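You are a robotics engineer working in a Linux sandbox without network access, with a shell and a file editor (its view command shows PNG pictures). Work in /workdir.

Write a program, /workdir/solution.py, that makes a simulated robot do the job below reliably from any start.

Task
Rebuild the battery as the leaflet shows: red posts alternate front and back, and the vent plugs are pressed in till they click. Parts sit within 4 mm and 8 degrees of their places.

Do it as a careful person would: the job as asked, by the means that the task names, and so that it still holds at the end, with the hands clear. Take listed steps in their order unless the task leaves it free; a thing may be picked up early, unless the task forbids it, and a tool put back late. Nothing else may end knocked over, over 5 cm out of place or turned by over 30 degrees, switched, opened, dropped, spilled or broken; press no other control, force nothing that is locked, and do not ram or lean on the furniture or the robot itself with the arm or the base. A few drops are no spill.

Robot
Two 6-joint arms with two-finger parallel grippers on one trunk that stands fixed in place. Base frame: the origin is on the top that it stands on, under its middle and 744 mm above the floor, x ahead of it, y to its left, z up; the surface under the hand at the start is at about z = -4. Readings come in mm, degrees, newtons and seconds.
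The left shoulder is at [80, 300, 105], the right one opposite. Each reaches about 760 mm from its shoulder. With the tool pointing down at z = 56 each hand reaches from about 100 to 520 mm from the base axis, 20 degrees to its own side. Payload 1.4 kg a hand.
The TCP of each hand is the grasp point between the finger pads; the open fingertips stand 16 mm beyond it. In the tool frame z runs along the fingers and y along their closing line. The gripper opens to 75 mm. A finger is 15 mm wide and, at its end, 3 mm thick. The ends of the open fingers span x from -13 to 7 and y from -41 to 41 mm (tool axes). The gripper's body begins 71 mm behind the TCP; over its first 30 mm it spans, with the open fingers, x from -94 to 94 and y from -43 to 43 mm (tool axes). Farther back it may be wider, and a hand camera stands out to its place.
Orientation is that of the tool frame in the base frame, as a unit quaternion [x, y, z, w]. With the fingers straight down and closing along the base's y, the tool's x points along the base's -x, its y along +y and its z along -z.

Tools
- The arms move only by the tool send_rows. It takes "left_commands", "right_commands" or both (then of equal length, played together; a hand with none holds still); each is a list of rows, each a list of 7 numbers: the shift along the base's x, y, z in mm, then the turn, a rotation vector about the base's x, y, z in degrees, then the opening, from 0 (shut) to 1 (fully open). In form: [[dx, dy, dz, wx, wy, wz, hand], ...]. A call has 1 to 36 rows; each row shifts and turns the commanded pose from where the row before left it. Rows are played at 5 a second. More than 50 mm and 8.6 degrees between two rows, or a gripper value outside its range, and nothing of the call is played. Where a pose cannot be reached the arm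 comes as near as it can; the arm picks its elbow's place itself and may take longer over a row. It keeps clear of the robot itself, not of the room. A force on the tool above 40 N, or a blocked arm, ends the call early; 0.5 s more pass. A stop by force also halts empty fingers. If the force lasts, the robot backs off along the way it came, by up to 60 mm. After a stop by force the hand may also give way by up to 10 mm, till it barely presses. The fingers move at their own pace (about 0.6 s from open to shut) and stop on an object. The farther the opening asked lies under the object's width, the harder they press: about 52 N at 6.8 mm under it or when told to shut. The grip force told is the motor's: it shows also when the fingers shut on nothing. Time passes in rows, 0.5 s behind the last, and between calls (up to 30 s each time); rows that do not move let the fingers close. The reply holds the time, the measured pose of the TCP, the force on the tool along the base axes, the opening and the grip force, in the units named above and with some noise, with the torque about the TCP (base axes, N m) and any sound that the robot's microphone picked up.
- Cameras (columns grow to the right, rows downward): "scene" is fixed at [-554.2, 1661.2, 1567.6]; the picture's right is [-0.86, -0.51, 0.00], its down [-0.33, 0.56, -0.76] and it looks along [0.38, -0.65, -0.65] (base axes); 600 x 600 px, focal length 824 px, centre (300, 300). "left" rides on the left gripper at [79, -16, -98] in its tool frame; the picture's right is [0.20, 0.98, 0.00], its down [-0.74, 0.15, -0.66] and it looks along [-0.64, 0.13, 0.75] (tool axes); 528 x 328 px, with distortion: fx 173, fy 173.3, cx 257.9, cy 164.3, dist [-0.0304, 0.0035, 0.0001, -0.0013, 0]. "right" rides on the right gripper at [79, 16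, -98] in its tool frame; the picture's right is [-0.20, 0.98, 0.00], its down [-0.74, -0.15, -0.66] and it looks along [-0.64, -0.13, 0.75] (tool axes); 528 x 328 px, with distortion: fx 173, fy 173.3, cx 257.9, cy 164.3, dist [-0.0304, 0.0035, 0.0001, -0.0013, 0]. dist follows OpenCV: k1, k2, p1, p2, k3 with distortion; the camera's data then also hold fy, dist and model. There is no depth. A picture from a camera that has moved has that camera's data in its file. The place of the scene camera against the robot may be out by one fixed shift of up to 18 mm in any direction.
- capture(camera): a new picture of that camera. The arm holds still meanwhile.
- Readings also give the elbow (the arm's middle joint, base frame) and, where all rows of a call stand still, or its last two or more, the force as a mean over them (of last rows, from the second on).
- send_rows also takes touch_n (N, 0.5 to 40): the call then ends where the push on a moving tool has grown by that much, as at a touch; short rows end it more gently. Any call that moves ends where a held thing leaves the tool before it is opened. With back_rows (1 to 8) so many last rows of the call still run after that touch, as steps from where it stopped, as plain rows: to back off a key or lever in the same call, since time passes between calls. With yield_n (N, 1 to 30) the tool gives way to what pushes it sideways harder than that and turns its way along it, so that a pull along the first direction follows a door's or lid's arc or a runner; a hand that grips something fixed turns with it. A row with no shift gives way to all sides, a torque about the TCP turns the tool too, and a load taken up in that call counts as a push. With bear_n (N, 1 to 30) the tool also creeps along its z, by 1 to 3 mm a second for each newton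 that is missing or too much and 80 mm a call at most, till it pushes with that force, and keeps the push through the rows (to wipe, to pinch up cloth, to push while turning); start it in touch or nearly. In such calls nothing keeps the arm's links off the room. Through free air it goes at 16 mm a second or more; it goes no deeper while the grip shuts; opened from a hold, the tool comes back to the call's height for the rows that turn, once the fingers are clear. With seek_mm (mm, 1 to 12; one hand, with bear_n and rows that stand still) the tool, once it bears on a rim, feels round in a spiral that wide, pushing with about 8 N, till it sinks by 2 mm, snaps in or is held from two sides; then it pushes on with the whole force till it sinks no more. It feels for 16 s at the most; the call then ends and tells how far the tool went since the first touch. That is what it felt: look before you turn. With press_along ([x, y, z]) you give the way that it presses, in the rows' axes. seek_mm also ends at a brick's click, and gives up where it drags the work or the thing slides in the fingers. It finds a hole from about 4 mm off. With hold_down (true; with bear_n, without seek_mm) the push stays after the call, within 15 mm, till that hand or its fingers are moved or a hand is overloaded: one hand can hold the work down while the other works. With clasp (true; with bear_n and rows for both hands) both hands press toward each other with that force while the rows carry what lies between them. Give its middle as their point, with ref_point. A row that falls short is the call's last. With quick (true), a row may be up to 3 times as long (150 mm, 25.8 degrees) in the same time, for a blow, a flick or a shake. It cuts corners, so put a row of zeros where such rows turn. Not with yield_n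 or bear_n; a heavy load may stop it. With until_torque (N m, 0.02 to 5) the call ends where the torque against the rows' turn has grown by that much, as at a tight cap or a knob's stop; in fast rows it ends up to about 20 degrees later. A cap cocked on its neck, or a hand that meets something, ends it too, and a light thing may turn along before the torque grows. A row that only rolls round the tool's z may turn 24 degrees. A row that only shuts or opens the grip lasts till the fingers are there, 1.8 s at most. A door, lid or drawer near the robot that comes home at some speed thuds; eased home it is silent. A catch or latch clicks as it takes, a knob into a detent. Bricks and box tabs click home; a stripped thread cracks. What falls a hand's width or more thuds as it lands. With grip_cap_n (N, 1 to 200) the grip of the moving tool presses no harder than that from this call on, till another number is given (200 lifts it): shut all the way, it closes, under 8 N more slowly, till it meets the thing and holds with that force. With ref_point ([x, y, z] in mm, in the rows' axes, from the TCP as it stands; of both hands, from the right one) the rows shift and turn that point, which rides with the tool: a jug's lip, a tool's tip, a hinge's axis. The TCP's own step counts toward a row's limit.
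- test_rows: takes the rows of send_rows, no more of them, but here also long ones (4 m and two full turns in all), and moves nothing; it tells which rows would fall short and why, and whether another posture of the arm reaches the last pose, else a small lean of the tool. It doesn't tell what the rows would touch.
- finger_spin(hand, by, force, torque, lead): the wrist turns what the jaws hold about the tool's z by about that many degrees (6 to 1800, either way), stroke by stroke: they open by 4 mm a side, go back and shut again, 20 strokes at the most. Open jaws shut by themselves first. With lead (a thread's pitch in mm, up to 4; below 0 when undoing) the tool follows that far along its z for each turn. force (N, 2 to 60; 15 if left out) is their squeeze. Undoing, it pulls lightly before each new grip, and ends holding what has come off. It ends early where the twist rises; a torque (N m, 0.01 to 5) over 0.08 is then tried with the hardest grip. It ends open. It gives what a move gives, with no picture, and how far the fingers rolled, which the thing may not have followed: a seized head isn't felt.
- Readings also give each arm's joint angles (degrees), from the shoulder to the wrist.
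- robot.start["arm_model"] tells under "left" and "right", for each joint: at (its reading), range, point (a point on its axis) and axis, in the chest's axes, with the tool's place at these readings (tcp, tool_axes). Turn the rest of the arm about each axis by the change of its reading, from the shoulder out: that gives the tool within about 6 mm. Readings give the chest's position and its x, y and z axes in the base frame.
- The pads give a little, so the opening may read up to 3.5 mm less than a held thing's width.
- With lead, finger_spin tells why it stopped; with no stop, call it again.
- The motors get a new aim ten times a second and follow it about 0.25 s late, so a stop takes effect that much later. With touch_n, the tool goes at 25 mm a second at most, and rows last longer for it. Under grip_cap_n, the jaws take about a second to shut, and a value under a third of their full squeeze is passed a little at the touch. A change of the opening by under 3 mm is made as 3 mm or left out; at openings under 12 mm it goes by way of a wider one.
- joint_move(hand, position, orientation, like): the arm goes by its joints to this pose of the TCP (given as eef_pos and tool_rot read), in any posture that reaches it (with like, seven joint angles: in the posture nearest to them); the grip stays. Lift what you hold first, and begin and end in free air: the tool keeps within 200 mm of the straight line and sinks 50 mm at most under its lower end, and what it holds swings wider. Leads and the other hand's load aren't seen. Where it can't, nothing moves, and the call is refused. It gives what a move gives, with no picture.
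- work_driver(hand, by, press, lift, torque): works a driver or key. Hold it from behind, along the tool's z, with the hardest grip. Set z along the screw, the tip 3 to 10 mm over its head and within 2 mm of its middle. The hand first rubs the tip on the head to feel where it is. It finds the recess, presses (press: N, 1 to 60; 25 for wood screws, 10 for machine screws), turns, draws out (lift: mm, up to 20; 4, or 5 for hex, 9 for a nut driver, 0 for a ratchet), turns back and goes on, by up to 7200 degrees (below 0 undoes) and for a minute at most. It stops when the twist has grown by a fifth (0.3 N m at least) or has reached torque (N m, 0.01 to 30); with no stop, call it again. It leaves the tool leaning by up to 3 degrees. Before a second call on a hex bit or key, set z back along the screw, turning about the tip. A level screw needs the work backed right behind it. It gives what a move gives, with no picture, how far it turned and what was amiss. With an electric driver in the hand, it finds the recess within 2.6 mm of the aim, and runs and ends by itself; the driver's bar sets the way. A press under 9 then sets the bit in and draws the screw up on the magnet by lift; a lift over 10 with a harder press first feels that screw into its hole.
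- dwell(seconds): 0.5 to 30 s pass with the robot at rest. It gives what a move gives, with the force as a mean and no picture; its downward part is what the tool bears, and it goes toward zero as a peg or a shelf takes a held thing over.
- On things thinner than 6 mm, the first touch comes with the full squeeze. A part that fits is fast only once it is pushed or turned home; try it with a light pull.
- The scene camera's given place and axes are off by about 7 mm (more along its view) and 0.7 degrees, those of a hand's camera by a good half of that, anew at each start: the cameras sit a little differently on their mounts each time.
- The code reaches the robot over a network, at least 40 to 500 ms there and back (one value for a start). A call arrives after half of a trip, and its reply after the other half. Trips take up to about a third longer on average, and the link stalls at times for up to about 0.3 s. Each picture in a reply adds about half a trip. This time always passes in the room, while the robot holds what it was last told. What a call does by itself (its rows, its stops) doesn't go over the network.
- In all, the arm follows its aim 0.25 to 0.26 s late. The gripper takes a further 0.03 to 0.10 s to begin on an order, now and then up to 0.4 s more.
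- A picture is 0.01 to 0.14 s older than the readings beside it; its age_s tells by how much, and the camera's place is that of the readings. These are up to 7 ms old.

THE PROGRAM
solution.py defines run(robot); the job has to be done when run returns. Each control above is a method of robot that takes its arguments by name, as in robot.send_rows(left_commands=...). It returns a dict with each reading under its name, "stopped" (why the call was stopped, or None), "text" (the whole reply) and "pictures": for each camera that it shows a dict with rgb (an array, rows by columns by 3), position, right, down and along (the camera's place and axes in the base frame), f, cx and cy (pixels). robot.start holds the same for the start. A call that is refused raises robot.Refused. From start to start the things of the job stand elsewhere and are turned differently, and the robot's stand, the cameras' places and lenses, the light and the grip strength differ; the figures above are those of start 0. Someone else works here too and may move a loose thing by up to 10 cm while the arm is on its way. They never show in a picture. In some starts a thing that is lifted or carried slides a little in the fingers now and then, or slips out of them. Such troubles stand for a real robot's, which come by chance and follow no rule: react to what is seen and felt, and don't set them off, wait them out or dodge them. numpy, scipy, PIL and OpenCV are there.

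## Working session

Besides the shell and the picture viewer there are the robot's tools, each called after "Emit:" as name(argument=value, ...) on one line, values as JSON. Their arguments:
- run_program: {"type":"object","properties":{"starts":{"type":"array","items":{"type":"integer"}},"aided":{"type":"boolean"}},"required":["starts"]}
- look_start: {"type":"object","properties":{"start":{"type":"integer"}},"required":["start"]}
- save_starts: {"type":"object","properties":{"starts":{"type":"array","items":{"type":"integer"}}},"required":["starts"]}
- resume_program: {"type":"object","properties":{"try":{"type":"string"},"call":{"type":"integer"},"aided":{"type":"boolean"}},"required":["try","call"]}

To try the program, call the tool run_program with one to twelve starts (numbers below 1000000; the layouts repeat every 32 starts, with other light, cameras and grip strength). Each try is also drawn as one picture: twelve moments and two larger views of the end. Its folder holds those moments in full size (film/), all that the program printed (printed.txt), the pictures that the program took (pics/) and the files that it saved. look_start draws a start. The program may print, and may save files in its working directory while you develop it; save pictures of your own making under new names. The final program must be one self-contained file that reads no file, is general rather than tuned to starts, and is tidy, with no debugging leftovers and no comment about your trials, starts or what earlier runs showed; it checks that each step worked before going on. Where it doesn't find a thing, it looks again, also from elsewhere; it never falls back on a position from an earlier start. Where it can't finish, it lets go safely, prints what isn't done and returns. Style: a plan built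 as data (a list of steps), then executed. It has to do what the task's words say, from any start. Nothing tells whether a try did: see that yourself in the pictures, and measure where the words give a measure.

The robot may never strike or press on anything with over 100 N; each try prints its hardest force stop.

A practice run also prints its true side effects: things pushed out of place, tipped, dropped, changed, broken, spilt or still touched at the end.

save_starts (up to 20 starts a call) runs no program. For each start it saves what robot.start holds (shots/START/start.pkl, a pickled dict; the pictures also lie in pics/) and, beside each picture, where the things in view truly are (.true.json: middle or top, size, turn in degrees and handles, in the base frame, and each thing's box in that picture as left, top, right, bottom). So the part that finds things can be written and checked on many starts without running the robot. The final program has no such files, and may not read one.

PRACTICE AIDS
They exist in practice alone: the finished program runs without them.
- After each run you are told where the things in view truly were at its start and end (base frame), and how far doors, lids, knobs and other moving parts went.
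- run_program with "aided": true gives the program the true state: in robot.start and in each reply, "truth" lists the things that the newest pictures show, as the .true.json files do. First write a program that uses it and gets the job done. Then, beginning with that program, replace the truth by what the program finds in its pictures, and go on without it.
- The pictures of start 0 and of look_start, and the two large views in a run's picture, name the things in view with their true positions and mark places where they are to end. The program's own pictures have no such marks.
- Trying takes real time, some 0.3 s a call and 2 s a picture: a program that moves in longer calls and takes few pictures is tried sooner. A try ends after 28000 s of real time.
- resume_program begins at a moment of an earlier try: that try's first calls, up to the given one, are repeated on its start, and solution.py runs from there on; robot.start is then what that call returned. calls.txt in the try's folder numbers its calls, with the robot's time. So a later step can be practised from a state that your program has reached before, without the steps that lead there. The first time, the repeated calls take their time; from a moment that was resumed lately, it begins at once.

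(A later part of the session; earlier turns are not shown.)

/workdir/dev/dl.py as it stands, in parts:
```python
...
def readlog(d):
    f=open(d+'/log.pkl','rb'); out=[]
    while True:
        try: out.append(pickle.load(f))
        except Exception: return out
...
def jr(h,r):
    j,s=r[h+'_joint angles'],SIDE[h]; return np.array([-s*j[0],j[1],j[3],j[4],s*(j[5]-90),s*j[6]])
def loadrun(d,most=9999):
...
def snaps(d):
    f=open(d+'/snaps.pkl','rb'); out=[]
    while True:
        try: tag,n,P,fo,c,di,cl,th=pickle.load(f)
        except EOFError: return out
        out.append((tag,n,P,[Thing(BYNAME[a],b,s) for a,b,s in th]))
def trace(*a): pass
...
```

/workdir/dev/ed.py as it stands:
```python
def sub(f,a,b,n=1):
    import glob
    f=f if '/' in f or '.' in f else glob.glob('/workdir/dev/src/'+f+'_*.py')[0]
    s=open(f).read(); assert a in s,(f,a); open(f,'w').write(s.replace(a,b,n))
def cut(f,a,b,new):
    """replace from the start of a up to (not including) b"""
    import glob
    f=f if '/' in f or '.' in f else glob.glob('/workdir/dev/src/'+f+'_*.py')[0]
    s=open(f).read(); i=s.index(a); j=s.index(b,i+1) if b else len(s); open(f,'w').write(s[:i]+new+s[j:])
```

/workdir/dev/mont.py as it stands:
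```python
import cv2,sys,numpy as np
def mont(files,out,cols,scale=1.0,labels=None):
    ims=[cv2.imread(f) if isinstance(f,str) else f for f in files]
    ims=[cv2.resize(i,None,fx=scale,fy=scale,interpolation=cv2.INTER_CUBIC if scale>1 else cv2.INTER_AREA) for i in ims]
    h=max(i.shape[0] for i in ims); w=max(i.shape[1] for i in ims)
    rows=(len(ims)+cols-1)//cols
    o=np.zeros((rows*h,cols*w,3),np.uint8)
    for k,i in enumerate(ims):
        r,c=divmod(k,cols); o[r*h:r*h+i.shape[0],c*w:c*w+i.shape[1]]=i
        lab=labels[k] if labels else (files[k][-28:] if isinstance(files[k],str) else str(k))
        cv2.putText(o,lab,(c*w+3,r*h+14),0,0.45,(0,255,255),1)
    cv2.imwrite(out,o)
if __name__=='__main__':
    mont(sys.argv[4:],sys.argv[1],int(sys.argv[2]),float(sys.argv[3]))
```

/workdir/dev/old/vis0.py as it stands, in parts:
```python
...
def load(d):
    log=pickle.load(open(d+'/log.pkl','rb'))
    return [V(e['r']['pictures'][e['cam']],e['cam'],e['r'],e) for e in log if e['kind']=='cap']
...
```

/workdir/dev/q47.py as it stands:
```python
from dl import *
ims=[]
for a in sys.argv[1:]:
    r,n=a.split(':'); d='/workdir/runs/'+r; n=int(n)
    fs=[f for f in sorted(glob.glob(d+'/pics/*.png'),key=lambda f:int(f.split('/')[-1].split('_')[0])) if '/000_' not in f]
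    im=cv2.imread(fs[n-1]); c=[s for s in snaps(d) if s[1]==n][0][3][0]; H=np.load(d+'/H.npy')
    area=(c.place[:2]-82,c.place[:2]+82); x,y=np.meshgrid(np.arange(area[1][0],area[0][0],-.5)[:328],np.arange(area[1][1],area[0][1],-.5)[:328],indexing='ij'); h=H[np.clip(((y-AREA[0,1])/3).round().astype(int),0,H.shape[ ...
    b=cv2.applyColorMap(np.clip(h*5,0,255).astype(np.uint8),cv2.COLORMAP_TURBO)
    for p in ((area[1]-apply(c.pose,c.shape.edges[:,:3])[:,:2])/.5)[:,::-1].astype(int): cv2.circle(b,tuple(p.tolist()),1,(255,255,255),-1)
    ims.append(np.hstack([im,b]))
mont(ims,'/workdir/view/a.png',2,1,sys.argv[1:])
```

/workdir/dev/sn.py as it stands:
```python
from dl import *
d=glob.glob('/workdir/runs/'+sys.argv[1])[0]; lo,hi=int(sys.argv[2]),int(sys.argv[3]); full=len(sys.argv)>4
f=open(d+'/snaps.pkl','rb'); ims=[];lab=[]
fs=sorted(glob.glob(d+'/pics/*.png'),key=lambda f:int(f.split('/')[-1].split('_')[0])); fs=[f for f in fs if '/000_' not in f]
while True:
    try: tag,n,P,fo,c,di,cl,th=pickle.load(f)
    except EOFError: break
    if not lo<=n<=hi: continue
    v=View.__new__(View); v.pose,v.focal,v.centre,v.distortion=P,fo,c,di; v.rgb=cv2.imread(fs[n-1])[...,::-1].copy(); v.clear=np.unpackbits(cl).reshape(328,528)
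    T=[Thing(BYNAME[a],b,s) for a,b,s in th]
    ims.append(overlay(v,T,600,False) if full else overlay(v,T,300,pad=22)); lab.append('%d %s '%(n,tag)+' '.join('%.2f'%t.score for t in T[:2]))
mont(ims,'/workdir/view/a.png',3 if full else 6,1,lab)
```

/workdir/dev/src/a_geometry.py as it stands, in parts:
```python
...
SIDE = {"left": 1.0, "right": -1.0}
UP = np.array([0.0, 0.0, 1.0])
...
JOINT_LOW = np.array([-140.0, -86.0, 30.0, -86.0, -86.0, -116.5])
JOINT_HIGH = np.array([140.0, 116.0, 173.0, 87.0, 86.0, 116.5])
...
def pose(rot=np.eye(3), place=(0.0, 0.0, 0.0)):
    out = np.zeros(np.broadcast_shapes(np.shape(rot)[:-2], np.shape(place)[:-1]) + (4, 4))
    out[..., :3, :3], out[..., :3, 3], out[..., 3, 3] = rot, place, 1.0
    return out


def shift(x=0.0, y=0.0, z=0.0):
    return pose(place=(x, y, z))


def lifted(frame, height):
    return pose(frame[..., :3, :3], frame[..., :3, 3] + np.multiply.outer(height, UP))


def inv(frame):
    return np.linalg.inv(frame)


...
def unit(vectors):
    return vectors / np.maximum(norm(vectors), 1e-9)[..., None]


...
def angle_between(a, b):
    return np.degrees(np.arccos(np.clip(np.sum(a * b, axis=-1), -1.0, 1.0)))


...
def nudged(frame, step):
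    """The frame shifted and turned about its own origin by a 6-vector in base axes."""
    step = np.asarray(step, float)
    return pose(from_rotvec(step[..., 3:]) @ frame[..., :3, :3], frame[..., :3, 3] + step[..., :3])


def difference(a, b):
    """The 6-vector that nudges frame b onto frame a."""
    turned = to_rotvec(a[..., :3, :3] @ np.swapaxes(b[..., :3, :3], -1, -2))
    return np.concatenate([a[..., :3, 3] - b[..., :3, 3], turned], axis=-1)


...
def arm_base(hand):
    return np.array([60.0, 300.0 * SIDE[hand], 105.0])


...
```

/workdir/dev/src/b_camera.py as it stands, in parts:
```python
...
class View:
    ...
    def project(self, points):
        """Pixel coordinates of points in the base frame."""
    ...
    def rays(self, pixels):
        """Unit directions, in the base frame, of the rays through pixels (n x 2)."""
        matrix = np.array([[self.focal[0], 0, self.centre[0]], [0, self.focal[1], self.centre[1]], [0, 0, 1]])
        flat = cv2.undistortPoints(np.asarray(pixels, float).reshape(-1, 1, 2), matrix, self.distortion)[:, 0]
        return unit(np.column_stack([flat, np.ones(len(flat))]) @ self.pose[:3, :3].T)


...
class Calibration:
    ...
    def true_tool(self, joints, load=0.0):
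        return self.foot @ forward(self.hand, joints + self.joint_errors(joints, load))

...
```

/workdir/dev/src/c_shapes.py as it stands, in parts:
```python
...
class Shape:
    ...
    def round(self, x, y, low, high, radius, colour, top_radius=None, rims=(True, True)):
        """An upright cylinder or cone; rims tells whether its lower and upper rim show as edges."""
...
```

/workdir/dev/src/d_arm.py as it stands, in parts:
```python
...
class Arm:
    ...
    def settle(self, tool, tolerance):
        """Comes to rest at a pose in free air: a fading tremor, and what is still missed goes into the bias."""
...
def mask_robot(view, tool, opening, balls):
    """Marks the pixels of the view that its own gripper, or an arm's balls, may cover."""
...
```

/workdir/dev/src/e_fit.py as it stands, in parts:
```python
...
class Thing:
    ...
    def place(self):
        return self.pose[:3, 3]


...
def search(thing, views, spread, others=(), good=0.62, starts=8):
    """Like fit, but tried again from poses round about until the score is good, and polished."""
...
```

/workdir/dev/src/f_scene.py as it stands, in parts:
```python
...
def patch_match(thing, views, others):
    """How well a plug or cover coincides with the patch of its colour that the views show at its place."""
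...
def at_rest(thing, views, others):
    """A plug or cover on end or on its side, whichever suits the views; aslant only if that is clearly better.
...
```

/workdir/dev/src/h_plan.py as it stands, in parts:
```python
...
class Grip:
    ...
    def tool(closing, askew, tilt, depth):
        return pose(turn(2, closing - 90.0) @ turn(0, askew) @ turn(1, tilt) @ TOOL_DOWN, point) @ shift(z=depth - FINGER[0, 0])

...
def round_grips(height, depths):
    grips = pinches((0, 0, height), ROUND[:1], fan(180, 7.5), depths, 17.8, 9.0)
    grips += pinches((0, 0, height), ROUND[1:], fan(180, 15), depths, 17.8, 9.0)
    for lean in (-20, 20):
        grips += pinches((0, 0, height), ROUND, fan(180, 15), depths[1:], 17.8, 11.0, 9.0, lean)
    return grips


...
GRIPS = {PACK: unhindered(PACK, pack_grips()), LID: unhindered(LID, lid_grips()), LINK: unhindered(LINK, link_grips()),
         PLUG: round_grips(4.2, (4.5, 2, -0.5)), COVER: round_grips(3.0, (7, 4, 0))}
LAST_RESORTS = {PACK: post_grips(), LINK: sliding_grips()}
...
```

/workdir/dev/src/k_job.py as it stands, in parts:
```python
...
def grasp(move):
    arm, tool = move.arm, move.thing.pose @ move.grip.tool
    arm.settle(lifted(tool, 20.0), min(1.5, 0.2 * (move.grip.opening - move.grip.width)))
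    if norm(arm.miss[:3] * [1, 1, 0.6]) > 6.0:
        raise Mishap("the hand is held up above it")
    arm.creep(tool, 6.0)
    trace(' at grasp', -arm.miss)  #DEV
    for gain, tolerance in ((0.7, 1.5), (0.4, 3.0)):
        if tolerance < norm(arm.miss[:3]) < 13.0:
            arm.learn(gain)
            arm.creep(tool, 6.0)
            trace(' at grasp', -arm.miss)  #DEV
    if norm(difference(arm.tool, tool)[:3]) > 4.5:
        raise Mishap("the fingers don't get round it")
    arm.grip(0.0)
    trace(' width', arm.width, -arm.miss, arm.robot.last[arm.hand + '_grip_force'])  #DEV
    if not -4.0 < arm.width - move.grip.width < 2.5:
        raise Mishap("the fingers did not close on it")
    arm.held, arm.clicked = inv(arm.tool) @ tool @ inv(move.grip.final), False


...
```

```bash
cd /workdir/dev; cat > q58.py <<'E'
from dl import *
d='/workdir/runs/028_start26'; L=readlog(d)
for k in list(range(497,503))+list(range(519,529)):
    n,kw,r=L[k]
    if n!='capture': print(k,np.round(r['right_eef_pos'],1),r['right_wrist_force'],r['right_wrist_torque'],r['right_grip_width'],r['right_grip_force'],[(t['centre'],t['tilt']) for t in r.get('truth',[]) if 'vent' in t['name']][-2:], r['text'][-80:].replace('\n','|'))
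E
python3 q58.py; python3 sn.py 028_start26 150 155 full
```

```text
497 [ 346.6 -240.3  136.9] [-0.5, -0.2, 0.4] [0.0, -0.01, 0.0] 16.4 60.0 [([338.0, -187.0, 105.0], 0), ([342.0, -215.0, 105.0], 0)] .1, -0.1, 105.0]|chest axes: [[1.0, 0.0, 0.0], [0.0, 1.0, 0.0], [0.0, 0.0, 1.0]]
498 [ 346.5 -240.2  122. ] [2.0, -0.2, 2.6] [-0.02, 0.06, 0.01] 16.2 60.4 [([338.0, -187.0, 105.0], 0), ([342.0, -215.0, 105.0], 0)] .1, -0.1, 105.0]|chest axes: [[1.0, 0.0, 0.0], [0.0, 1.0, 0.0], [0.0, 0.0, 1.0]]
499 [ 346.7 -240.7  121.5] [-0.4, -0.6, 6.1] [0.04, 0.0, -0.03] 16.2 59.8 [([338.0, -187.0, 105.0], 0), ([342.0, -215.0, 105.0], 0)] 0]|chest axes: [[1.0, 0.0, 0.0001], [0.0, 1.0, -0.0001], [-0.0001, 0.0001, 1.0]]
500 [ 346.6 -240.5  120.7] [0.2, -0.3, 10.9] [0.02, -0.01, 0.01] 16.2 59.9 [([338.0, -187.0, 105.0], 0), ([342.0, -215.0, 105.0], 0)] 0]|chest axes: [[1.0, 0.0, 0.0001], [0.0, 1.0, -0.0001], [-0.0001, 0.0001, 1.0]]
501 [ 346.7 -240.6  119.5] [0.7, 1.3, 14.5] [0.0, -0.02, -0.02] 16.2 59.7 [([338.0, -187.0, 105.0], 0), ([342.0, -215.0, 105.0], 0)] s: [[1.0, 0.0, 0.0002], [0.0, 1.0, -0.0001], [-0.0002, 0.0001, 1.0]]|heard: snap
502 [ 346.6 -240.4  120.9] [1.9, 0.7, 3.8] [-0.04, 0.09, -0.03] 16.2 60.8 [([338.0, -187.0, 105.0], 0), ([342.0, -215.0, 105.0], 0)] .1, -0.1, 105.0]|chest axes: [[1.0, 0.0, 0.0], [0.0, 1.0, 0.0], [0.0, 0.0, 1.0]]
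519 [ 350.7 -269.8  120.9] [-1.9, -0.5, -0.9] [0.06, 0.0, 0.05] 16.4 60.6 [([338.0, -187.0, 105.0], 0), ([342.0, -215.0, 105.0], 0)] .1, -0.1, 105.0]|chest axes: [[1.0, 0.0, 0.0], [0.0, 1.0, 0.0], [0.0, 0.0, 1.0]]
520 [ 351.4 -270.6  119.9] [2.7, 0.4, 7.1] [-0.06, 0.02, 0.03] 16.4 59.9 [([338.0, -187.0, 105.0], 0), ([342.0, -215.0, 105.0], 0)] 1, 105.0]|chest axes: [[1.0, 0.0, 0.0001], [0.0, 1.0, 0.0], [-0.0001, 0.0, 1.0]]
521 [ 351.2 -271.   119. ] [-0.9, 0.8, 9.0] [-0.01, -0.02, -0.02] 16.4 59.6 [([338.0, -187.0, 105.0], 0), ([342.0, -215.0, 105.0], 0)] 0]|chest axes: [[1.0, 0.0, 0.0001], [0.0, 1.0, -0.0001], [-0.0001, 0.0001, 1.0]]
522 [ 351.4 -270.2  117.6] [0.3, 0.2, 13.0] [-0.1, 0.03, 0.0] 16.4 60.1 [([338.0, -187.0, 105.0], 0), ([342.0, -215.0, 105.0], 0)] 0]|chest axes: [[1.0, 0.0, 0.0002], [0.0, 1.0, -0.0001], [-0.0002, 0.0001, 1.0]]
523 [ 351.8 -271.1  117.1] [2.4, -0.3, 19.8] [-0.15, 0.2, -0.04] 16.4 59.7 [([338.0, -187.0, 105.0], 0), ([342.0, -215.0, 105.0], 0)] 0]|chest axes: [[1.0, 0.0, 0.0002], [0.0, 1.0, -0.0002], [-0.0002, 0.0002, 1.0]]
524 [ 351.4 -270.7  116.1] [-2.0, -0.1, 21.5] [-0.14, 0.07, 0.0] 16.4 60.8 [([338.0, -187.0, 105.0], 0), ([342.0, -215.0, 105.0], 0)] 0]|chest axes: [[1.0, 0.0, 0.0003], [0.0, 1.0, -0.0002], [-0.0003, 0.0002, 1.0]]
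525 [ 350.4 -271.2  114.5] [1.2, -0.1, 26.8] [-0.24, 0.27, -0.04] 16.4 60.4 [([338.0, -187.0, 105.0], 0), ([342.0, -215.0, 105.0], 0)] 0]|chest axes: [[1.0, 0.0, 0.0003], [0.0, 1.0, -0.0003], [-0.0003, 0.0003, 1.0]]
526 [ 351.1 -270.4  119.3] [0.9, 1.0, 3.1] [-0.05, -0.02, -0.02] 16.4 60.3 [([338.0, -187.0, 105.0], 0), ([342.0, -215.0, 105.0], 0)] .1, -0.1, 105.0]|chest axes: [[1.0, 0.0, 0.0], [0.0, 1.0, 0.0], [0.0, 0.0, 1.0]]
527 [ 351.8 -269.5  141. ] [0.2, 0.2, 0.1] [-0.02, -0.03, 0.0] 16.4 59.7 [([338.0, -187.0, 105.0], 0), ([342.0, -215.0, 105.0], 0)] .1, -0.1, 105.0]|chest axes: [[1.0, 0.0, 0.0], [0.0, 1.0, 0.0], [0.0, 0.0, 1.0]]
```

View /workdir/view/a.png

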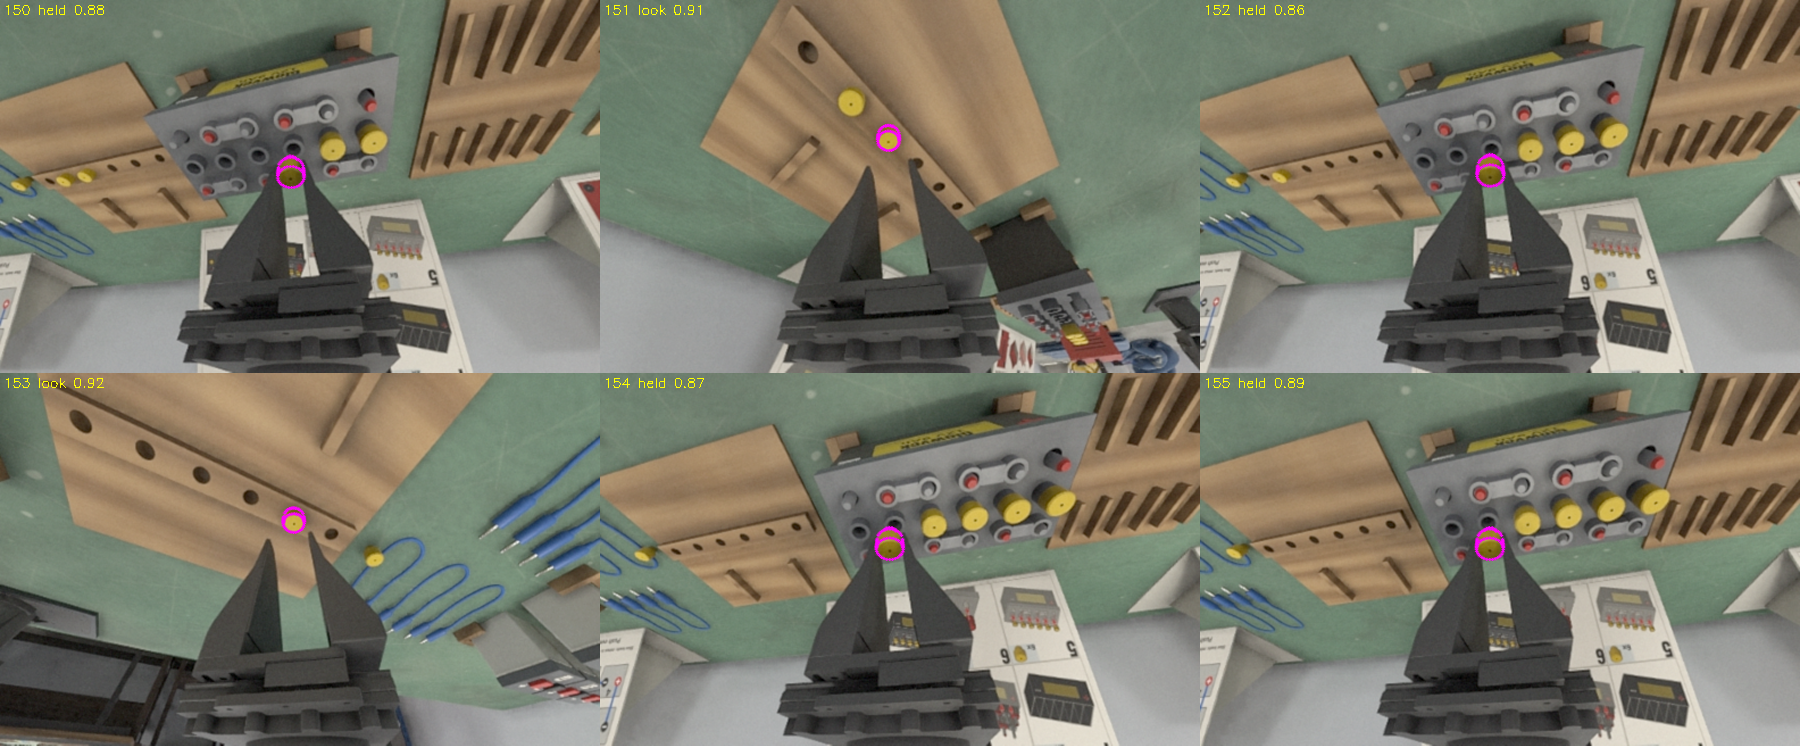

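```bash
cd /workdir/dev; cat > q58.py <<'E'
from dl import *
d='/workdir/runs/028_start26'; L=readlog(d); vs,cal=loadrun(d,141); n=0; last={}
Ps,err,G=pickle.load(open(d+'/cal.pkl','rb')); print(err['right'])
for h in SIDE: cal[h].errors=err[h]
S={k:(P,t[0]) for tag,k,P,t in snaps(d)}
for name,kw,r in L[1:]:
    if name!='capture': last.update(r); continue
    n+=1
    if n in (111,126,141):
        v=vs[n-1]; print(n,v.joints,jr('right',last),last['right_wrist_force'],last['right_wrist_torque'],cal['right'].true_tool(v.joints)[:3,3],S[n][0][:3,3])
        v.pose=S[n][0]; t=S[141][1]; f=search(t,[v],[9,9,1,2,2,4],[],starts=8); print('   ',f.score,difference(f.pose,t.pose))
print(JOINT_LOW,JOINT_HIGH)
E
python3 q58.py; python3 q47.py 028_start26:111 028_start26:141
```

```text
[ 0.86  2.81 -1.5   0.1   0.07 -0.08 -0.16  0.7   0.36  3.22  0.51  1.79  0.   -0.02  0.    0.04  0.06  0.02 17.79  0.38  1.2   0.19 -1.39 -0.  ]
111 [-22.62  57.08  38.22  47.37   4.52   8.51] [-22.6  57.   38.4  47.3   4.6   8.5] [6.1, -2.3, 1.6] [0.0, 0.12, -0.03] [ 620.97 -519.81   60.41] [ 506.57 -476.4    99.56]
    0.8041681051254272 [ 7.69 -5.05  4.04 -1.29 -1.01 -2.51]
126 [-22.31  60.07  32.04  51.61   3.92   7.45] [-22.3  60.   32.2  51.5   4.    7.5] [-5.6, 2.9, -1.4] [-0.03, -0.03, -0.02] [ 622.47 -518.     60.78] [ 509.48 -473.17  102.35]
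    0.6643917560577393 [ 14.84 -12.98   0.85   0.31  -3.59  -2.21]
141 [-22.93  46.5   61.05  28.99   6.03   7.96] [-23.   46.5  61.1  28.9   6.1   8. ] [-3.6, 2.1, -0.3] [0.0, 0.09, 0.0] [ 616.47 -516.05   56.28] [ 498.54 -472.23   82.27]
    0.7794143557548523 [ 0.66 -0.23 -0.39 -0.14  0.1  -0.33]
[-140.   -86.    30.   -86.   -86.  -116.5] [140.  116.  173.   87.   86.  116.5]
```

View /workdir/view/a.png

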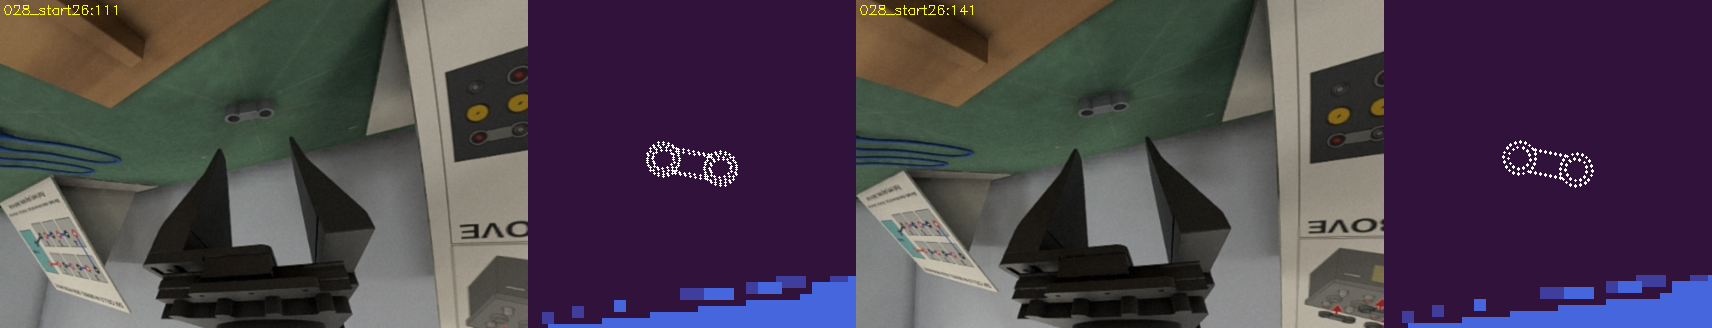

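```bash
cd /workdir/dev; cat > q58.py <<'E'
from dl import *
from scipy.optimize import least_squares
d='/workdir/runs/028_start26'; vs,cal=loadrun(d,141)
S={k:(P,t[0]) for tag,k,P,t in snaps(d)}
for n in (111,126,141): vs[n-1].pose=S[n][0]
b=vs[140]; g=lambda v:cv2.cvtColor(v.rgb,cv2.COLOR_RGB2GRAY)
m=np.zeros((328,528),np.uint8); m[:150,:380]=1
p=cv2.goodFeaturesToTrack(g(b),200,.01,5,mask=m)[:,0]; r=b.rays(p); k=r[:,2]<-.15; p=p[k]; r=r[k]; X=b.pose[:3,3]-r*((b.pose[2,3]-4)/r[:,2])[:,None]
for n in (111,126):
    a=vs[n-1]; q,ok,e=cv2.calcOpticalFlowPyrLK(g(b),g(a),p,None,winSize=(21,21),maxLevel=2); P0=a.pose.copy()
    def f(x): a.pose=nudged(P0,x); return (a.project(X)-q).ravel()
    s=least_squares(f,np.zeros(6),loss='cauchy',diff_step=None,x_scale=1); print(n,len(p),s.x,np.median(abs(s.fun)),'model diff',difference(P0,b.pose))
mont([v.rgb[...,::-1] for v in (vs[110],vs[125],vs[140])],'/workdir/view/a.png',3,1,['111','126','141'])
E
python3 q58.py
```

```text
111 95 [-4.48  2.45 -2.04  0.44  1.26  0.51] 1.4425886205187055 model diff [ 8.04 -4.17 17.29  0.92  6.14 -0.06]
126 95 [-7.35 10.18 -7.74 -1.13 -0.22  1.03] 4.621340479350295 model diff [10.94 -0.95 20.08  1.45  7.16 -0.92]
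```

View /workdir/view/a.png

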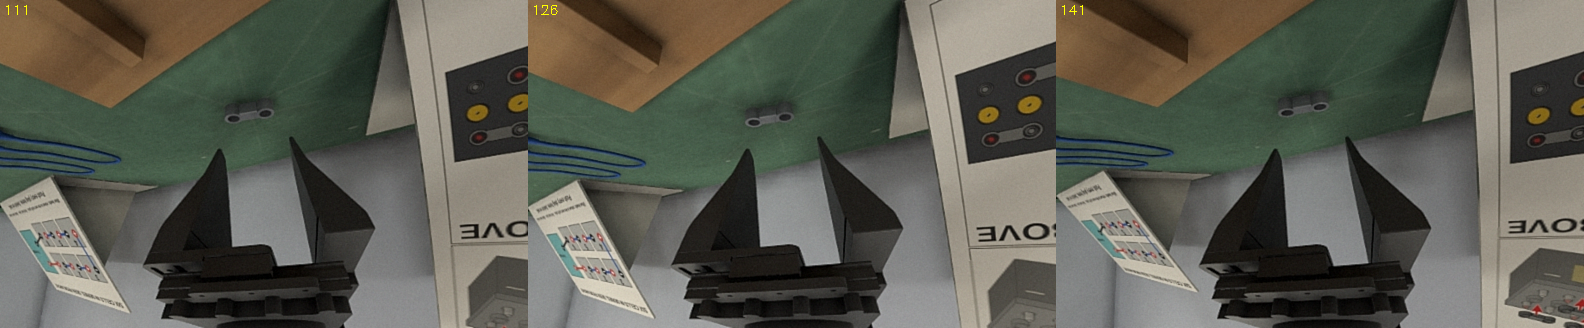

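```bash
cd /workdir/dev; cat > q59.py <<'E'
from dl import *
R=[]
for d in sorted(glob.glob('/workdir/runs/02[3-8]_start*')):
    if not os.path.exists(d+'/snaps.pkl'): continue
    L=readlog(d); last=dict(L[0][2]); n=0; T={}
    for l in open(d+'/trace.txt'):
        m=re.match(r'\d+/(\d+) t\d+\s+(look|base) ([\d.]+) \[(.*?)\]',l)
        if m: T[int(m.group(1))]=(m.group(2),float(m.group(3)),np.array(m.group(4).split(),float))
    for name,kw,r in L[1:]:
        if name!='capture': last.update(r); continue
        n+=1; h=kw['camera']; j=jr(h,last)
        if n in T and j[2]<50 and T[n][0]=='look':
            out=unit((np.array(last[h+'_eef_pos'])-arm_base(h))*[1,1,0]); R.append((j[2],d[14:],n,j.round(),T[n][0],T[n][1],'out %.1f side %.1f up %.1f'%(T[n][2][:3]@out,T[n][2][:3]@np.cross(UP,out),T[n][2][2]),last[h+'_wrist_force']))
for r in sorted(R,key=lambda r:r[0]): print(*r)
E
python3 q59.py; sed -n '/^def gravity_torques/,/^def [a-z_]*(.*):$/p' src/a_geometry.py | head -20
```

```text
27.8 023_start12 100 [10. 51. 28. 84. -2. -6.] look 0.77 out -6.3 side 4.8 up 2.3 [2.9, 1.1, 1.4]
28.2 023_start12 104 [10. 50. 28. 84. -2. -6.] look 0.76 out -6.2 side 5.1 up 1.4 [2.5, 0.9, 1.5]
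28.7 023_start12 96 [10. 50. 29. 84. -2. -5.] look 0.75 out -6.2 side 3.7 up 1.4 [-2.1, 0.5, 0.4]
28.8 023_start12 90 [10. 50. 29. 84. -2. -6.] look 0.77 out -6.0 side 5.4 up 2.4 [-4.3, -0.6, -2.6]
28.9 023_start12 94 [10. 50. 29. 84. -2. -5.] look 0.75 out -6.0 side 4.6 up 1.3 [0.9, -0.6, 0.8]
29.0 023_start12 98 [10. 50. 29. 84. -2. -6.] look 0.75 out -6.1 side 4.5 up 1.6 [1.7, 0.9, -0.2]
29.0 023_start12 102 [10. 50. 29. 84. -2. -6.] look 0.75 out -5.2 side 4.0 up 1.3 [-5.0, -0.6, -0.9]
29.1 026_start20 81 [23. 58. 29. 50. 10. 12.] look 0.7 out -1.4 side 2.4 up -1.2 [-5.8, -2.3, -0.1]
29.3 023_start12 88 [10. 50. 29. 84. -2. -5.] look 0.74 out -4.3 side 5.9 up 3.0 [3.2, -0.3, 2.6]
29.4 023_start12 92 [10. 50. 29. 83. -2. -5.] look 0.74 out -6.0 side 4.6 up 1.6 [-9.8, -1.6, -4.2]
30.9 026_start17 199 [-20.  59.  31.  88.   1.  -9.] look 0.76 out 0.8 side -0.3 up -0.3 [-4.2, 1.8, -1.2]
31.4 023_start14 158 [-55.  56.  31.  77. -10. -29.] look 0.85 out 2.2 side -0.8 up -1.1 [0.2, 0.3, 1.0]
31.5 023_start14 106 [-75.  58.  32.  79.  -2.  -2.] look 0.73 out 1.1 side -0.5 up -0.3 [-2.0, 6.9, -1.2]
31.6 023_start14 120 [-55.  57.  32.  77.   6.  36.] look 0.87 out 0.4 side 1.8 up -0.6 [3.6, -7.6, 2.6]
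31.9 023_start12 105 [11. 48. 32. 83. -2. -6.] look 0.75 out 1.1 side 0.2 up -0.4 [-4.5, -1.2, -2.2]
32.2 028_start26 126 [-22.  60.  32.  52.   4.   8.] look 0.17 out 3.5 side -3.3 up 0.9 [-5.6, 2.9, -1.4]
32.4 023_start14 135 [ -65.   58.   32.   81.   13. -111.] look 0.95 out 2.5 side -2.8 up -0.2 [0.6, -1.3, 0.5]
32.7 023_start9 81 [ 48.  60.  33.  71. -39. 108.] look 0.79 out 0.5 side 2.9 up 0.5 [0.7, 1.4, 2.2]
33.1 028_start26 88 [-15.  56.  33.  55. -52. -48.] look 0.65 out 0.3 side -0.8 up -2.0 [-10.5, 1.9, -2.2]
33.3 026_start20 88 [ 31.  61.  33.  70. -38. 111.] look 0.74 out 1.0 side 2.9 up 0.4 [1.5, 1.3, 1.3]
33.3 026_start5 132 [-65.  59.  33.  83.  12. -92.] look 0.77 out 1.6 side -0.8 up -0.5 [0.6, 0.5, 0.6]
33.8 025_start7 124 [-77.  58.  34.  70. -15.   9.] look 0.83 out 1.3 side 2.7 up 0.4 [-2.2, 6.8, -1.7]
33.9 025_start7 436 [-77.  58.  34.  70. -15.   9.] look 0.83 out 1.3 side 2.0 up 0.4 [-3.3, 10.4, -2.3]
34.2 026_start19 84 [ 30.  61.  34.  22. -10.  -6.] look 0.77 out 2.5 side 4.3 up -2.3 [2.5, 0.4, 1.8]
34.3 025_start7 342 [-77.  58.  34.  70. -15.   9.] look 0.82 out 1.4 side 1.1 up 0.5 [-0.7, 5.2, -1.3]
34.4 023_start15 77 [40. 51. 34. 86.  6. 43.] look 0.78 out 1.4 side 2.1 up -0.4 [-0.5, -1.6, 0.6]
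34.7 025_start0 84 [ 29.  58.  35.  74. -27. 114.] look 0.75 out 1.5 side 0.7 up 0.8 [4.6, 2.7, 1.9]
34.7 025_start7 327 [-77.  58.  35.  70. -15.   9.] look 0.81 out 1.8 side 1.8 up 0.3 [-1.1, 6.4, -1.0]
35.1 025_start7 297 [-78.  57.  35.  70. -10.  24.] look 0.82 out 0.7 side 1.5 up 0.0 [-1.3, 7.4, -0.6]
35.3 023_start18 84 [38. 57. 35. 46. 31. 35.] look 0.73 out -2.0 side 1.7 up -1.2 [-3.1, -1.7, 0.2]
35.4 026_start19 91 [ 52.  57.  35.  61. -26. -66.] look 0.77 out -1.3 side 0.3 up 1.5 [0.4, 0.5, 1.5]
35.4 028_start23 453 [52. 59. 35. 53. 20. 27.] look 0.91 out 5.0 side 5.4 up 3.6 [-0.1, -0.7, 1.8]
35.4 028_start27 95 [-30.  55.  35.  65.   6.   4.] look 0.85 out 0.2 side -0.4 up 0.2 [-4.8, 3.3, -1.4]
35.5 023_start15 128 [-13.  57.  36.  76.  -3.  -1.] look 0.81 out 0.7 side -0.7 up 0.0 [-9.6, 2.0, -1.7]
35.5 025_start7 451 [-77.  57.  36.  69. -15.   9.] look 0.81 out 1.6 side 1.9 up 0.2 [-2.2, 6.8, -1.6]
35.9 023_start14 137 [ -65.   56.   36.   79.   13. -111.] look 0.97 out 2.6 side -2.0 up -0.4 [-1.1, 3.7, 0.8]
36.0 027_start1 107 [33. 59. 36. 40. 26. 34.] look 0.73 out -1.2 side 1.9 up 0.3 [-2.3, -1.4, 0.1]
36.2 025_start7 312 [-78.  57.  36.  69. -10.  23.] look 0.81 out 0.8 side -0.6 up 0.4 [1.0, -2.7, 0.8]
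36.5 025_start7 203 [-77.  56.  36.  69. -10.  24.] look 0.8 out 1.1 side 0.1 up 0.2 [0.0, -2.0, 0.5]
36.5 025_start7 218 [-78.  56.  36.  69. -10.  24.] look 0.84 out 1.0 side 0.7 up 0.0 [-1.5, 6.4, -1.4]
36.8 023_start10 148 [ 18.  59.  37.  61.   3. -80.] look 0.95 out -0.5 side 2.4 up 0.6 [-5.8, -1.5, -1.1]
37.0 025_start7 357 [-78.  56.  37.  69. -10.  24.] look 0.82 out 0.9 side 1.4 up 0.1 [-1.9, 7.6, -0.8]
37.5 023_start14 114 [-55.  54.  38.  82.  -4. -30.] look 0.91 out 1.8 side -0.1 up -0.8 [-3.9, 5.2, -1.7]
37.7 027_start1 220 [-10.  56.  38.  86.  -3.  40.] look 0.83 out 0.3 side 1.5 up -0.6 [-1.2, -0.8, -0.2]
38.2 025_start18 93 [38. 55. 38. 44. 31. 35.] look 0.71 out -2.5 side 1.2 up -1.6 [0.9, 0.5, 1.2]
38.4 028_start26 111 [-23.  57.  38.  47.   5.   8.] look 0.29 out 1.5 side -2.6 up -0.2 [6.1, -2.3, 1.6]
38.7 023_start15 164 [10. 56. 39. 56. -5. -9.] look 0.98 out -0.3 side 1.8 up -0.9 [0.0, -1.5, 1.5]
39.5 026_start12 212 [-55.  53.  40.  76.   2.  13.] look 0.86 out 1.4 side -1.3 up -0.3 [-0.4, 0.8, 0.2]
40.0 027_start1 228 [-35.  56.  40.  53.  -3.   6.] look 0.81 out -0.5 side 0.2 up -0.4 [-3.7, 1.6, -0.6]
40.2 028_start21 96 [-43.  53.  40.  79.  -5. -39.] look 0.84 out 0.4 side -1.1 up -0.6 [0.2, 0.1, 0.6]
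40.5 026_start19 106 [ 52.  55.  40.  65.  -2. 112.] look 0.79 out -0.9 side -0.3 up -0.0 [-3.0, -4.1, -0.6]
40.9 026_start12 99 [ 9. 44. 41. 78.  2.  9.] look 0.76 out 0.0 side 1.5 up 0.2 [-10.6, -1.4, -5.2]
41.4 028_start23 212 [ 57.  47.  41.  85.   3. 101.] look 0.71 out 1.2 side -1.4 up -0.1 [-0.7, -0.3, 1.1]
42.4 025_start18 111 [-21.  51.  42.  83. -13. -38.] look 0.84 out 1.1 side 0.4 up -0.1 [-0.6, 0.0, -0.2]
43.2 025_start13 165 [-52.  54.  43.  58.   0. 110.] look 0.96 out -0.2 side -2.5 up -0.5 [-2.9, 4.9, -1.0]
43.4 026_start19 80 [14. 49. 43. 64. 34. 52.] look 0.73 out 0.3 side 2.5 up -1.1 [3.8, 0.5, 1.6]
43.5 026_start12 214 [ -66.   52.   44.   80.   14. -111.] look 0.79 out 1.6 side -3.1 up 0.1 [1.2, 0.3, 0.9]
43.8 023_start18 150 [-21.  50.  44.  82. -13. -38.] look 0.84 out 1.1 side 0.8 up -0.1 [1.4, -1.4, 2.3]
43.9 027_start7 181 [-41.  54.  44.  75. -14. 110.] look 0.77 out 0.2 side -0.8 up 0.1 [-1.4, 1.3, 0.4]
44.6 028_start23 287 [-35.  48.  45.  75.   4.  24.] look 0.8 out 2.1 side -1.3 up -0.9 [-6.0, 4.1, -1.9]
44.7 023_start12 101 [ -2.  51.  45.  85.  32. -83.] look 0.66 out 5.5 side -4.1 up -1.6 [-5.2, -0.1, -1.4]
44.9 028_start23 73 [ 34.  55.  45.  25. -53. -29.] look 0.78 out 3.0 side 0.4 up -1.6 [6.4, 4.4, 1.3]
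45.3 025_start12 128 [-55.  50.  45.  74.   2.  13.] look 0.85 out 1.6 side 0.1 up -0.6 [-3.6, 4.6, -1.0]
45.4 023_start12 89 [ -2.  48.  45.  85.  22. -84.] look 0.7 out 5.6 side -5.6 up -1.6 [-3.1, 0.7, -0.9]
45.4 023_start12 95 [ -2.  51.  45.  85.  32. -83.] look 0.67 out 5.8 side -4.4 up -1.3 [1.1, 0.2, 0.7]
45.4 023_start15 143 [-10.  51.  45.  76. -14. -23.] look 0.78 out 0.9 side -1.4 up -0.1 [-5.5, 1.5, -1.7]
45.5 026_start12 185 [-35.  51.  46.  85.  10.  91.] look 0.8 out 0.5 side -0.6 up 0.1 [-4.1, 3.4, -1.4]
45.8 023_start12 99 [ -2.  50.  46.  84.  32. -83.] look 0.68 out 5.6 side -5.4 up -1.8 [-0.3, 0.4, 0.6]
45.9 023_start12 103 [ -2.  51.  46.  84.  32. -83.] look 0.64 out 5.6 side -5.6 up -1.4 [5.4, -1.4, 2.0]
46.0 023_start12 97 [ -2.  51.  46.  85.  32. -83.] look 0.68 out 6.1 side -4.2 up -1.8 [-0.9, -0.2, 0.1]
46.3 023_start12 93 [ -2.  50.  46.  85.  32. -83.] look 0.66 out 5.7 side -5.3 up -1.3 [-3.3, -0.1, 0.8]
46.3 027_start11 88 [ 31.  52.  46.  52.  -3. -47.] look 0.79 out -0.3 side 1.6 up 2.2 [2.0, 1.8, -0.3]
46.6 023_start12 91 [ -2.  50.  47.  85.  32. -83.] look 0.68 out 5.7 side -4.6 up -1.8 [0.0, -0.8, 0.9]
46.7 027_start11 69 [ 4. 45. 47. 78. -1.  1.] look 0.74 out 0.2 side 2.7 up 0.3 [-1.7, 0.2, -1.7]
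46.9 028_start27 126 [-42.  49.  47.  71.  -0.  -1.] look 0.9 out -0.4 side -1.5 up -0.9 [-3.6, 4.5, -1.0]
47.6 026_start17 155 [ 55.  47.  48.  62. -30. -50.] look 0.75 out 3.1 side -1.3 up -0.4 [3.5, 6.8, 1.9]
47.7 028_start26 95 [-23.  47.  48.  72.   4.  28.] look 0.84 out 2.6 side -1.6 up 1.1 [-2.7, 1.8, -0.3]
47.9 025_start12 116 [-34.  50.  48.  83.  10.  90.] look 0.82 out -0.0 side -2.1 up -0.4 [-2.3, 1.6, -0.3]
47.9 025_start12 130 [ -66.   50.   48.   78.   14. -111.] look 0.86 out 0.8 side -3.5 up -0.5 [1.7, -4.3, 1.4]
48.1 023_start14 279 [-51.  48.  48.  80. -23. -78.] look 0.49 out -2.6 side -3.3 up 0.8 [0.3, -1.4, 1.9]
48.2 025_start18 100 [37. 50. 48. 71. 17. 62.] look 0.76 out -0.6 side 1.2 up 0.6 [1.0, 1.2, 1.5]
48.3 027_start1 240 [-55.  48.  48.  77.  -8. -30.] look 0.95 out 1.4 side -0.0 up -1.5 [-6.5, 8.8, -2.9]
48.4 025_start7 85 [-41.  53.  48.  50.  22.  34.] look 0.69 out -1.1 side 0.8 up -0.0 [4.3, -3.1, 0.4]
48.5 027_start1 201 [-10.  50.  48.  75.   4.  55.] look 0.82 out -0.4 side -0.2 up 0.1 [1.1, -0.5, 1.1]
48.6 027_start11 145 [-55.  47.  49.  76.  -5. -34.] look 0.94 out 1.3 side -0.3 up -1.6 [-5.7, 8.1, -2.3]
48.6 027_start16 91 [ 52.  43.  49.  82.  -7. -54.] look 0.77 out 0.5 side 0.2 up -0.2 [-5.9, -7.7, -3.0]
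48.7 027_start1 179 [-42.  47.  49.  67.   5.  31.] look 0.88 out 0.3 side 0.6 up -0.3 [-4.5, 4.3, -2.2]
49.0 023_start10 81 [ 6. 43. 49. 77.  2.  5.] look 0.77 out 0.8 side 1.8 up -0.4 [0.4, 0.4, 1.8]
49.1 023_start10 124 [-56.  48.  49.  76.  -3. -36.] look 0.93 out 2.1 side -1.4 up -1.1 [-0.3, -0.6, -1.0]
49.3 028_start21 128 [ 79.  48.  49.  82.  10. 102.] look 0.84 out -2.9 side 0.8 up -0.6 [-2.5, -10.9, -2.7]
49.7 026_start20 144 [-61.  47.  50.  67.  -1.  -5.] look 0.88 out 1.4 side -0.7 up -2.4 [-2.8, 5.1, -1.6]
49.8 028_start24 111 [-53.  49.  50.  78.  -0. -57.] look 0.82 out 1.6 side -0.0 up -0.3 [-3.0, 5.2, -1.3]
def gravity_torques(points, axes, tool, load):
    """Torques (N m) of the links' weight, and of a load (kg) at the TCP, about the joints."""
    masses = np.array([1.24, 0.85, 0.46, 0.35, 0.7, load])
    shoulder, elbow, knuckle, wrist = (points[..., k, :] for k in (1, 2, 3, 4))
    centres = np.stack([(shoulder + elbow) / 2, (elbow + knuckle) / 2, (knuckle + 3 * wrist) / 4, wrist,
                        wrist + tool[..., :3, :3] @ [8.0, 0.0, 70.0], tool[..., :3, 3]], -2)
    carried = masses * (np.arange(6)[None, :] + 1 >= np.arange(6)[:, None])
    lever = carried @ centres - carried.sum(1)[:, None] * points
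    return 0.00981 * (lever[..., 0] * axes[..., 1] - lever[..., 1] * axes[..., 0])
```

```bash
cd /workdir/dev; python3 - <<'E'
from ed import *
sub('h',"PLUG: round_grips(4.2, (4.5, 2, -0.5))","PLUG: round_grips(5.8, (4.5, 2, -0.5))")
sub('k',"    arm.settle(lifted(tool, 20.0), min(1.5,","    arm.settle(shift(*20.0 * unit(UP - tool[2, 1] * tool[:3, 1])) @ tool, min(1.5,")
E
cat > q60.py <<'E'
from dl import *
for a in sys.argv[1:]:
    r,ns=a.split(':'); d='/workdir/runs/'+r; ns=[int(x) for x in ns.split(',')]; vs,cal=loadrun(d,max(ns))
    for tag,n,P,(t,) in snaps(d):
        if n not in ns: continue
        v=vs[n-1]; v.pose=P; mask_robot(v,P@inv(cal[v.hand].mount),v.opening,np.zeros((1,3))+5000); t.score=min(t.score,.71)
        at_rest(t,[v],[]); F=sorted(t.fits[:-1],key=lambda e:-e[1].score)[:5]
        print(n,' | '.join('t%d az%d s%.2f p%.2f z%.1f'%(angle_between(f.pose[:3,2],UP),np.degrees(np.arctan2(*f.pose[1::-1,2])),f.score,patch_match(f,[v],[]),f.place[2]) for m,f in F))
E
python3 q60.py 028_start23:380,382,383,384,414,415,430,431,453,454 027_start7:183,184,198,199,213,227,228,306,308,309,310,181,173,175
```

```text
380 t90 az-100 s0.83 p0.69 z7.9 | t90 az-100 s0.83 p0.69 z7.9 | t64 az-31 s0.59 p0.59 z6.0 | t63 az-29 s0.58 p0.59 z6.1 | t65 az-178 s0.58 p0.58 z5.8
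382 t88 az-29 s0.82 p0.77 z10.8 | t88 az-28 s0.81 p0.76 z10.7 | t88 az-29 s0.81 p0.77 z10.9 | t64 az-32 s0.62 p0.71 z8.9 | t64 az-31 s0.62 p0.72 z9.1
383 t90 az-29 s0.79 p0.68 z10.2 | t90 az-30 s0.78 p0.67 z10.2 | t64 az-31 s0.73 p0.71 z8.0 | t89 az150 s0.59 p0.42 z10.3 | t90 az138 s0.57 p0.41 z10.2
384 t89 az-30 s0.85 p0.73 z9.4 | t89 az-31 s0.84 p0.72 z9.4 | t65 az-31 s0.76 p0.75 z7.1 | t90 az147 s0.60 p0.43 z9.4 | t90 az144 s0.60 p0.42 z9.5
414 t90 az-29 s0.93 p0.66 z9.8 | t64 az-26 s0.62 p0.76 z7.7 | t89 az150 s0.60 p0.44 z9.9 | t89 az-132 s0.52 p0.60 z9.8 | t89 az-132 s0.52 p0.60 z9.9
415 t89 az-29 s0.83 p0.73 z9.4 | t64 az-31 s0.76 p0.75 z7.3 | t64 az-33 s0.70 p0.75 z7.4 | t90 az150 s0.64 p0.45 z9.4 | t90 az144 s0.63 p0.46 z9.3
430 t90 az-29 s0.91 p0.66 z9.7 | t90 az-28 s0.91 p0.66 z9.7 | t64 az-26 s0.62 p0.77 z7.4 | t65 az-27 s0.62 p0.77 z7.2 | t89 az152 s0.60 p0.45 z9.7
431 t90 az-28 s0.92 p0.66 z8.7 | t65 az-25 s0.66 p0.73 z6.1 | t64 az-25 s0.65 p0.72 z6.0 | t89 az152 s0.60 p0.46 z8.7 | t90 az-130 s0.53 p0.61 z8.5
453 t88 az86 s0.90 p0.71 z12.7 | t88 az86 s0.90 p0.71 z12.7 | t90 az-93 s0.83 p0.66 z12.9 | t90 az-93 s0.83 p0.66 z12.8 | t63 az-100 s0.78 p0.55 z11.6
454 t88 az87 s0.87 p0.75 z13.9 | t88 az87 s0.86 p0.75 z13.9 | t91 az-91 s0.86 p0.72 z14.1 | t91 az-92 s0.86 p0.72 z14.1 | t64 az-95 s0.73 p0.61 z12.6
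173 t0 az-179 s0.91 p0.75 z17.2 | t178 az19 s0.74 p0.77 z25.3 | t63 az-143 s0.72 p0.79 z19.4 | t63 az-137 s0.71 p0.79 z19.6 | t63 az-164 s0.65 p0.80 z19.6
175 t0 az-116 s0.90 p0.76 z17.4 | t177 az55 s0.73 p0.77 z25.5 | t63 az-115 s0.70 p0.79 z19.6 | t63 az-141 s0.67 p0.78 z19.7 | t63 az-111 s0.67 p0.79 z19.9
181 t1 az-151 s0.83 p0.71 z10.3 | t64 az-55 s0.68 p0.74 z11.7 | t63 az-38 s0.63 p0.71 z12.0 | t179 az-127 s0.62 p0.73 z18.8 | t65 az152 s0.60 p0.71 z11.7
183 t63 az39 s0.71 p0.80 z10.8 | t63 az-96 s0.63 p0.75 z10.7 | t63 az122 s0.62 p0.69 z11.6 | t63 az-97 s0.61 p0.76 z10.7 | t90 az-96 s0.59 p0.66 z13.1
184 t0 az4 s0.64 p0.58 z8.0 | t64 az-116 s0.61 p0.73 z10.4 | t179 az76 s0.61 p0.59 z16.4 | t64 az-150 s0.60 p0.73 z10.4 | t64 az-110 s0.60 p0.73 z10.3
198 t1 az-76 s0.81 p0.73 z8.0 | t178 az70 s0.78 p0.76 z15.7 | t64 az-103 s0.73 p0.75 z10.4 | t64 az-97 s0.72 p0.74 z10.6 | t63 az-92 s0.71 p0.76 z10.8
199 t178 az74 s0.86 p0.73 z14.6 | t1 az-89 s0.78 p0.72 z6.6 | t64 az-100 s0.78 p0.74 z8.6 | t64 az-104 s0.78 p0.72 z8.8 | t63 az-92 s0.70 p0.76 z9.3
213 t177 az-85 s0.86 p0.82 z15.2 | t2 az78 s0.76 p0.78 z7.6 | t65 az72 s0.73 p0.78 z10.7 | t65 az86 s0.72 p0.78 z10.8 | t65 az88 s0.72 p0.78 z10.9
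227 t178 az43 s0.81 p0.78 z14.6 | t0 az-138 s0.73 p0.76 z6.7 | t63 az-153 s0.65 p0.80 z9.0 | t64 az-156 s0.64 p0.80 z9.3 | t64 az-132 s0.61 p0.80 z9.1
228 t178 az32 s0.81 p0.75 z13.6 | t63 az-149 s0.69 p0.77 z7.7 | t0 az-173 s0.69 p0.74 z5.6 | t63 az-155 s0.69 p0.78 z8.1 | t63 az-138 s0.67 p0.78 z8.0
306 t179 az66 s0.92 p0.76 z9.3 | t0 az-101 s0.57 p0.66 z1.0 | t90 az-96 s0.55 p0.70 z5.1 | t91 az-94 s0.53 p0.70 z4.9 | t90 az65 s0.50 p0.66 z5.9
308 t63 az33 s0.81 p0.78 z7.8 | t63 az32 s0.81 p0.78 z7.9 | t63 az31 s0.79 p0.78 z7.9 | t89 az37 s0.61 p0.59 z9.4 | t63 az120 s0.59 p0.65 z8.1
309 t65 az29 s0.84 p0.73 z7.1 | t64 az27 s0.84 p0.74 z7.2 | t65 az31 s0.84 p0.73 z7.2 | t89 az31 s0.70 p0.77 z8.6 | t89 az41 s0.68 p0.77 z9.0
310 t64 az44 s0.84 p0.81 z6.6 | t64 az29 s0.84 p0.78 z6.4 | t64 az21 s0.82 p0.79 z6.2 | t89 az27 s0.73 p0.73 z10.0 | t89 az28 s0.72 p0.74 z10.0
```

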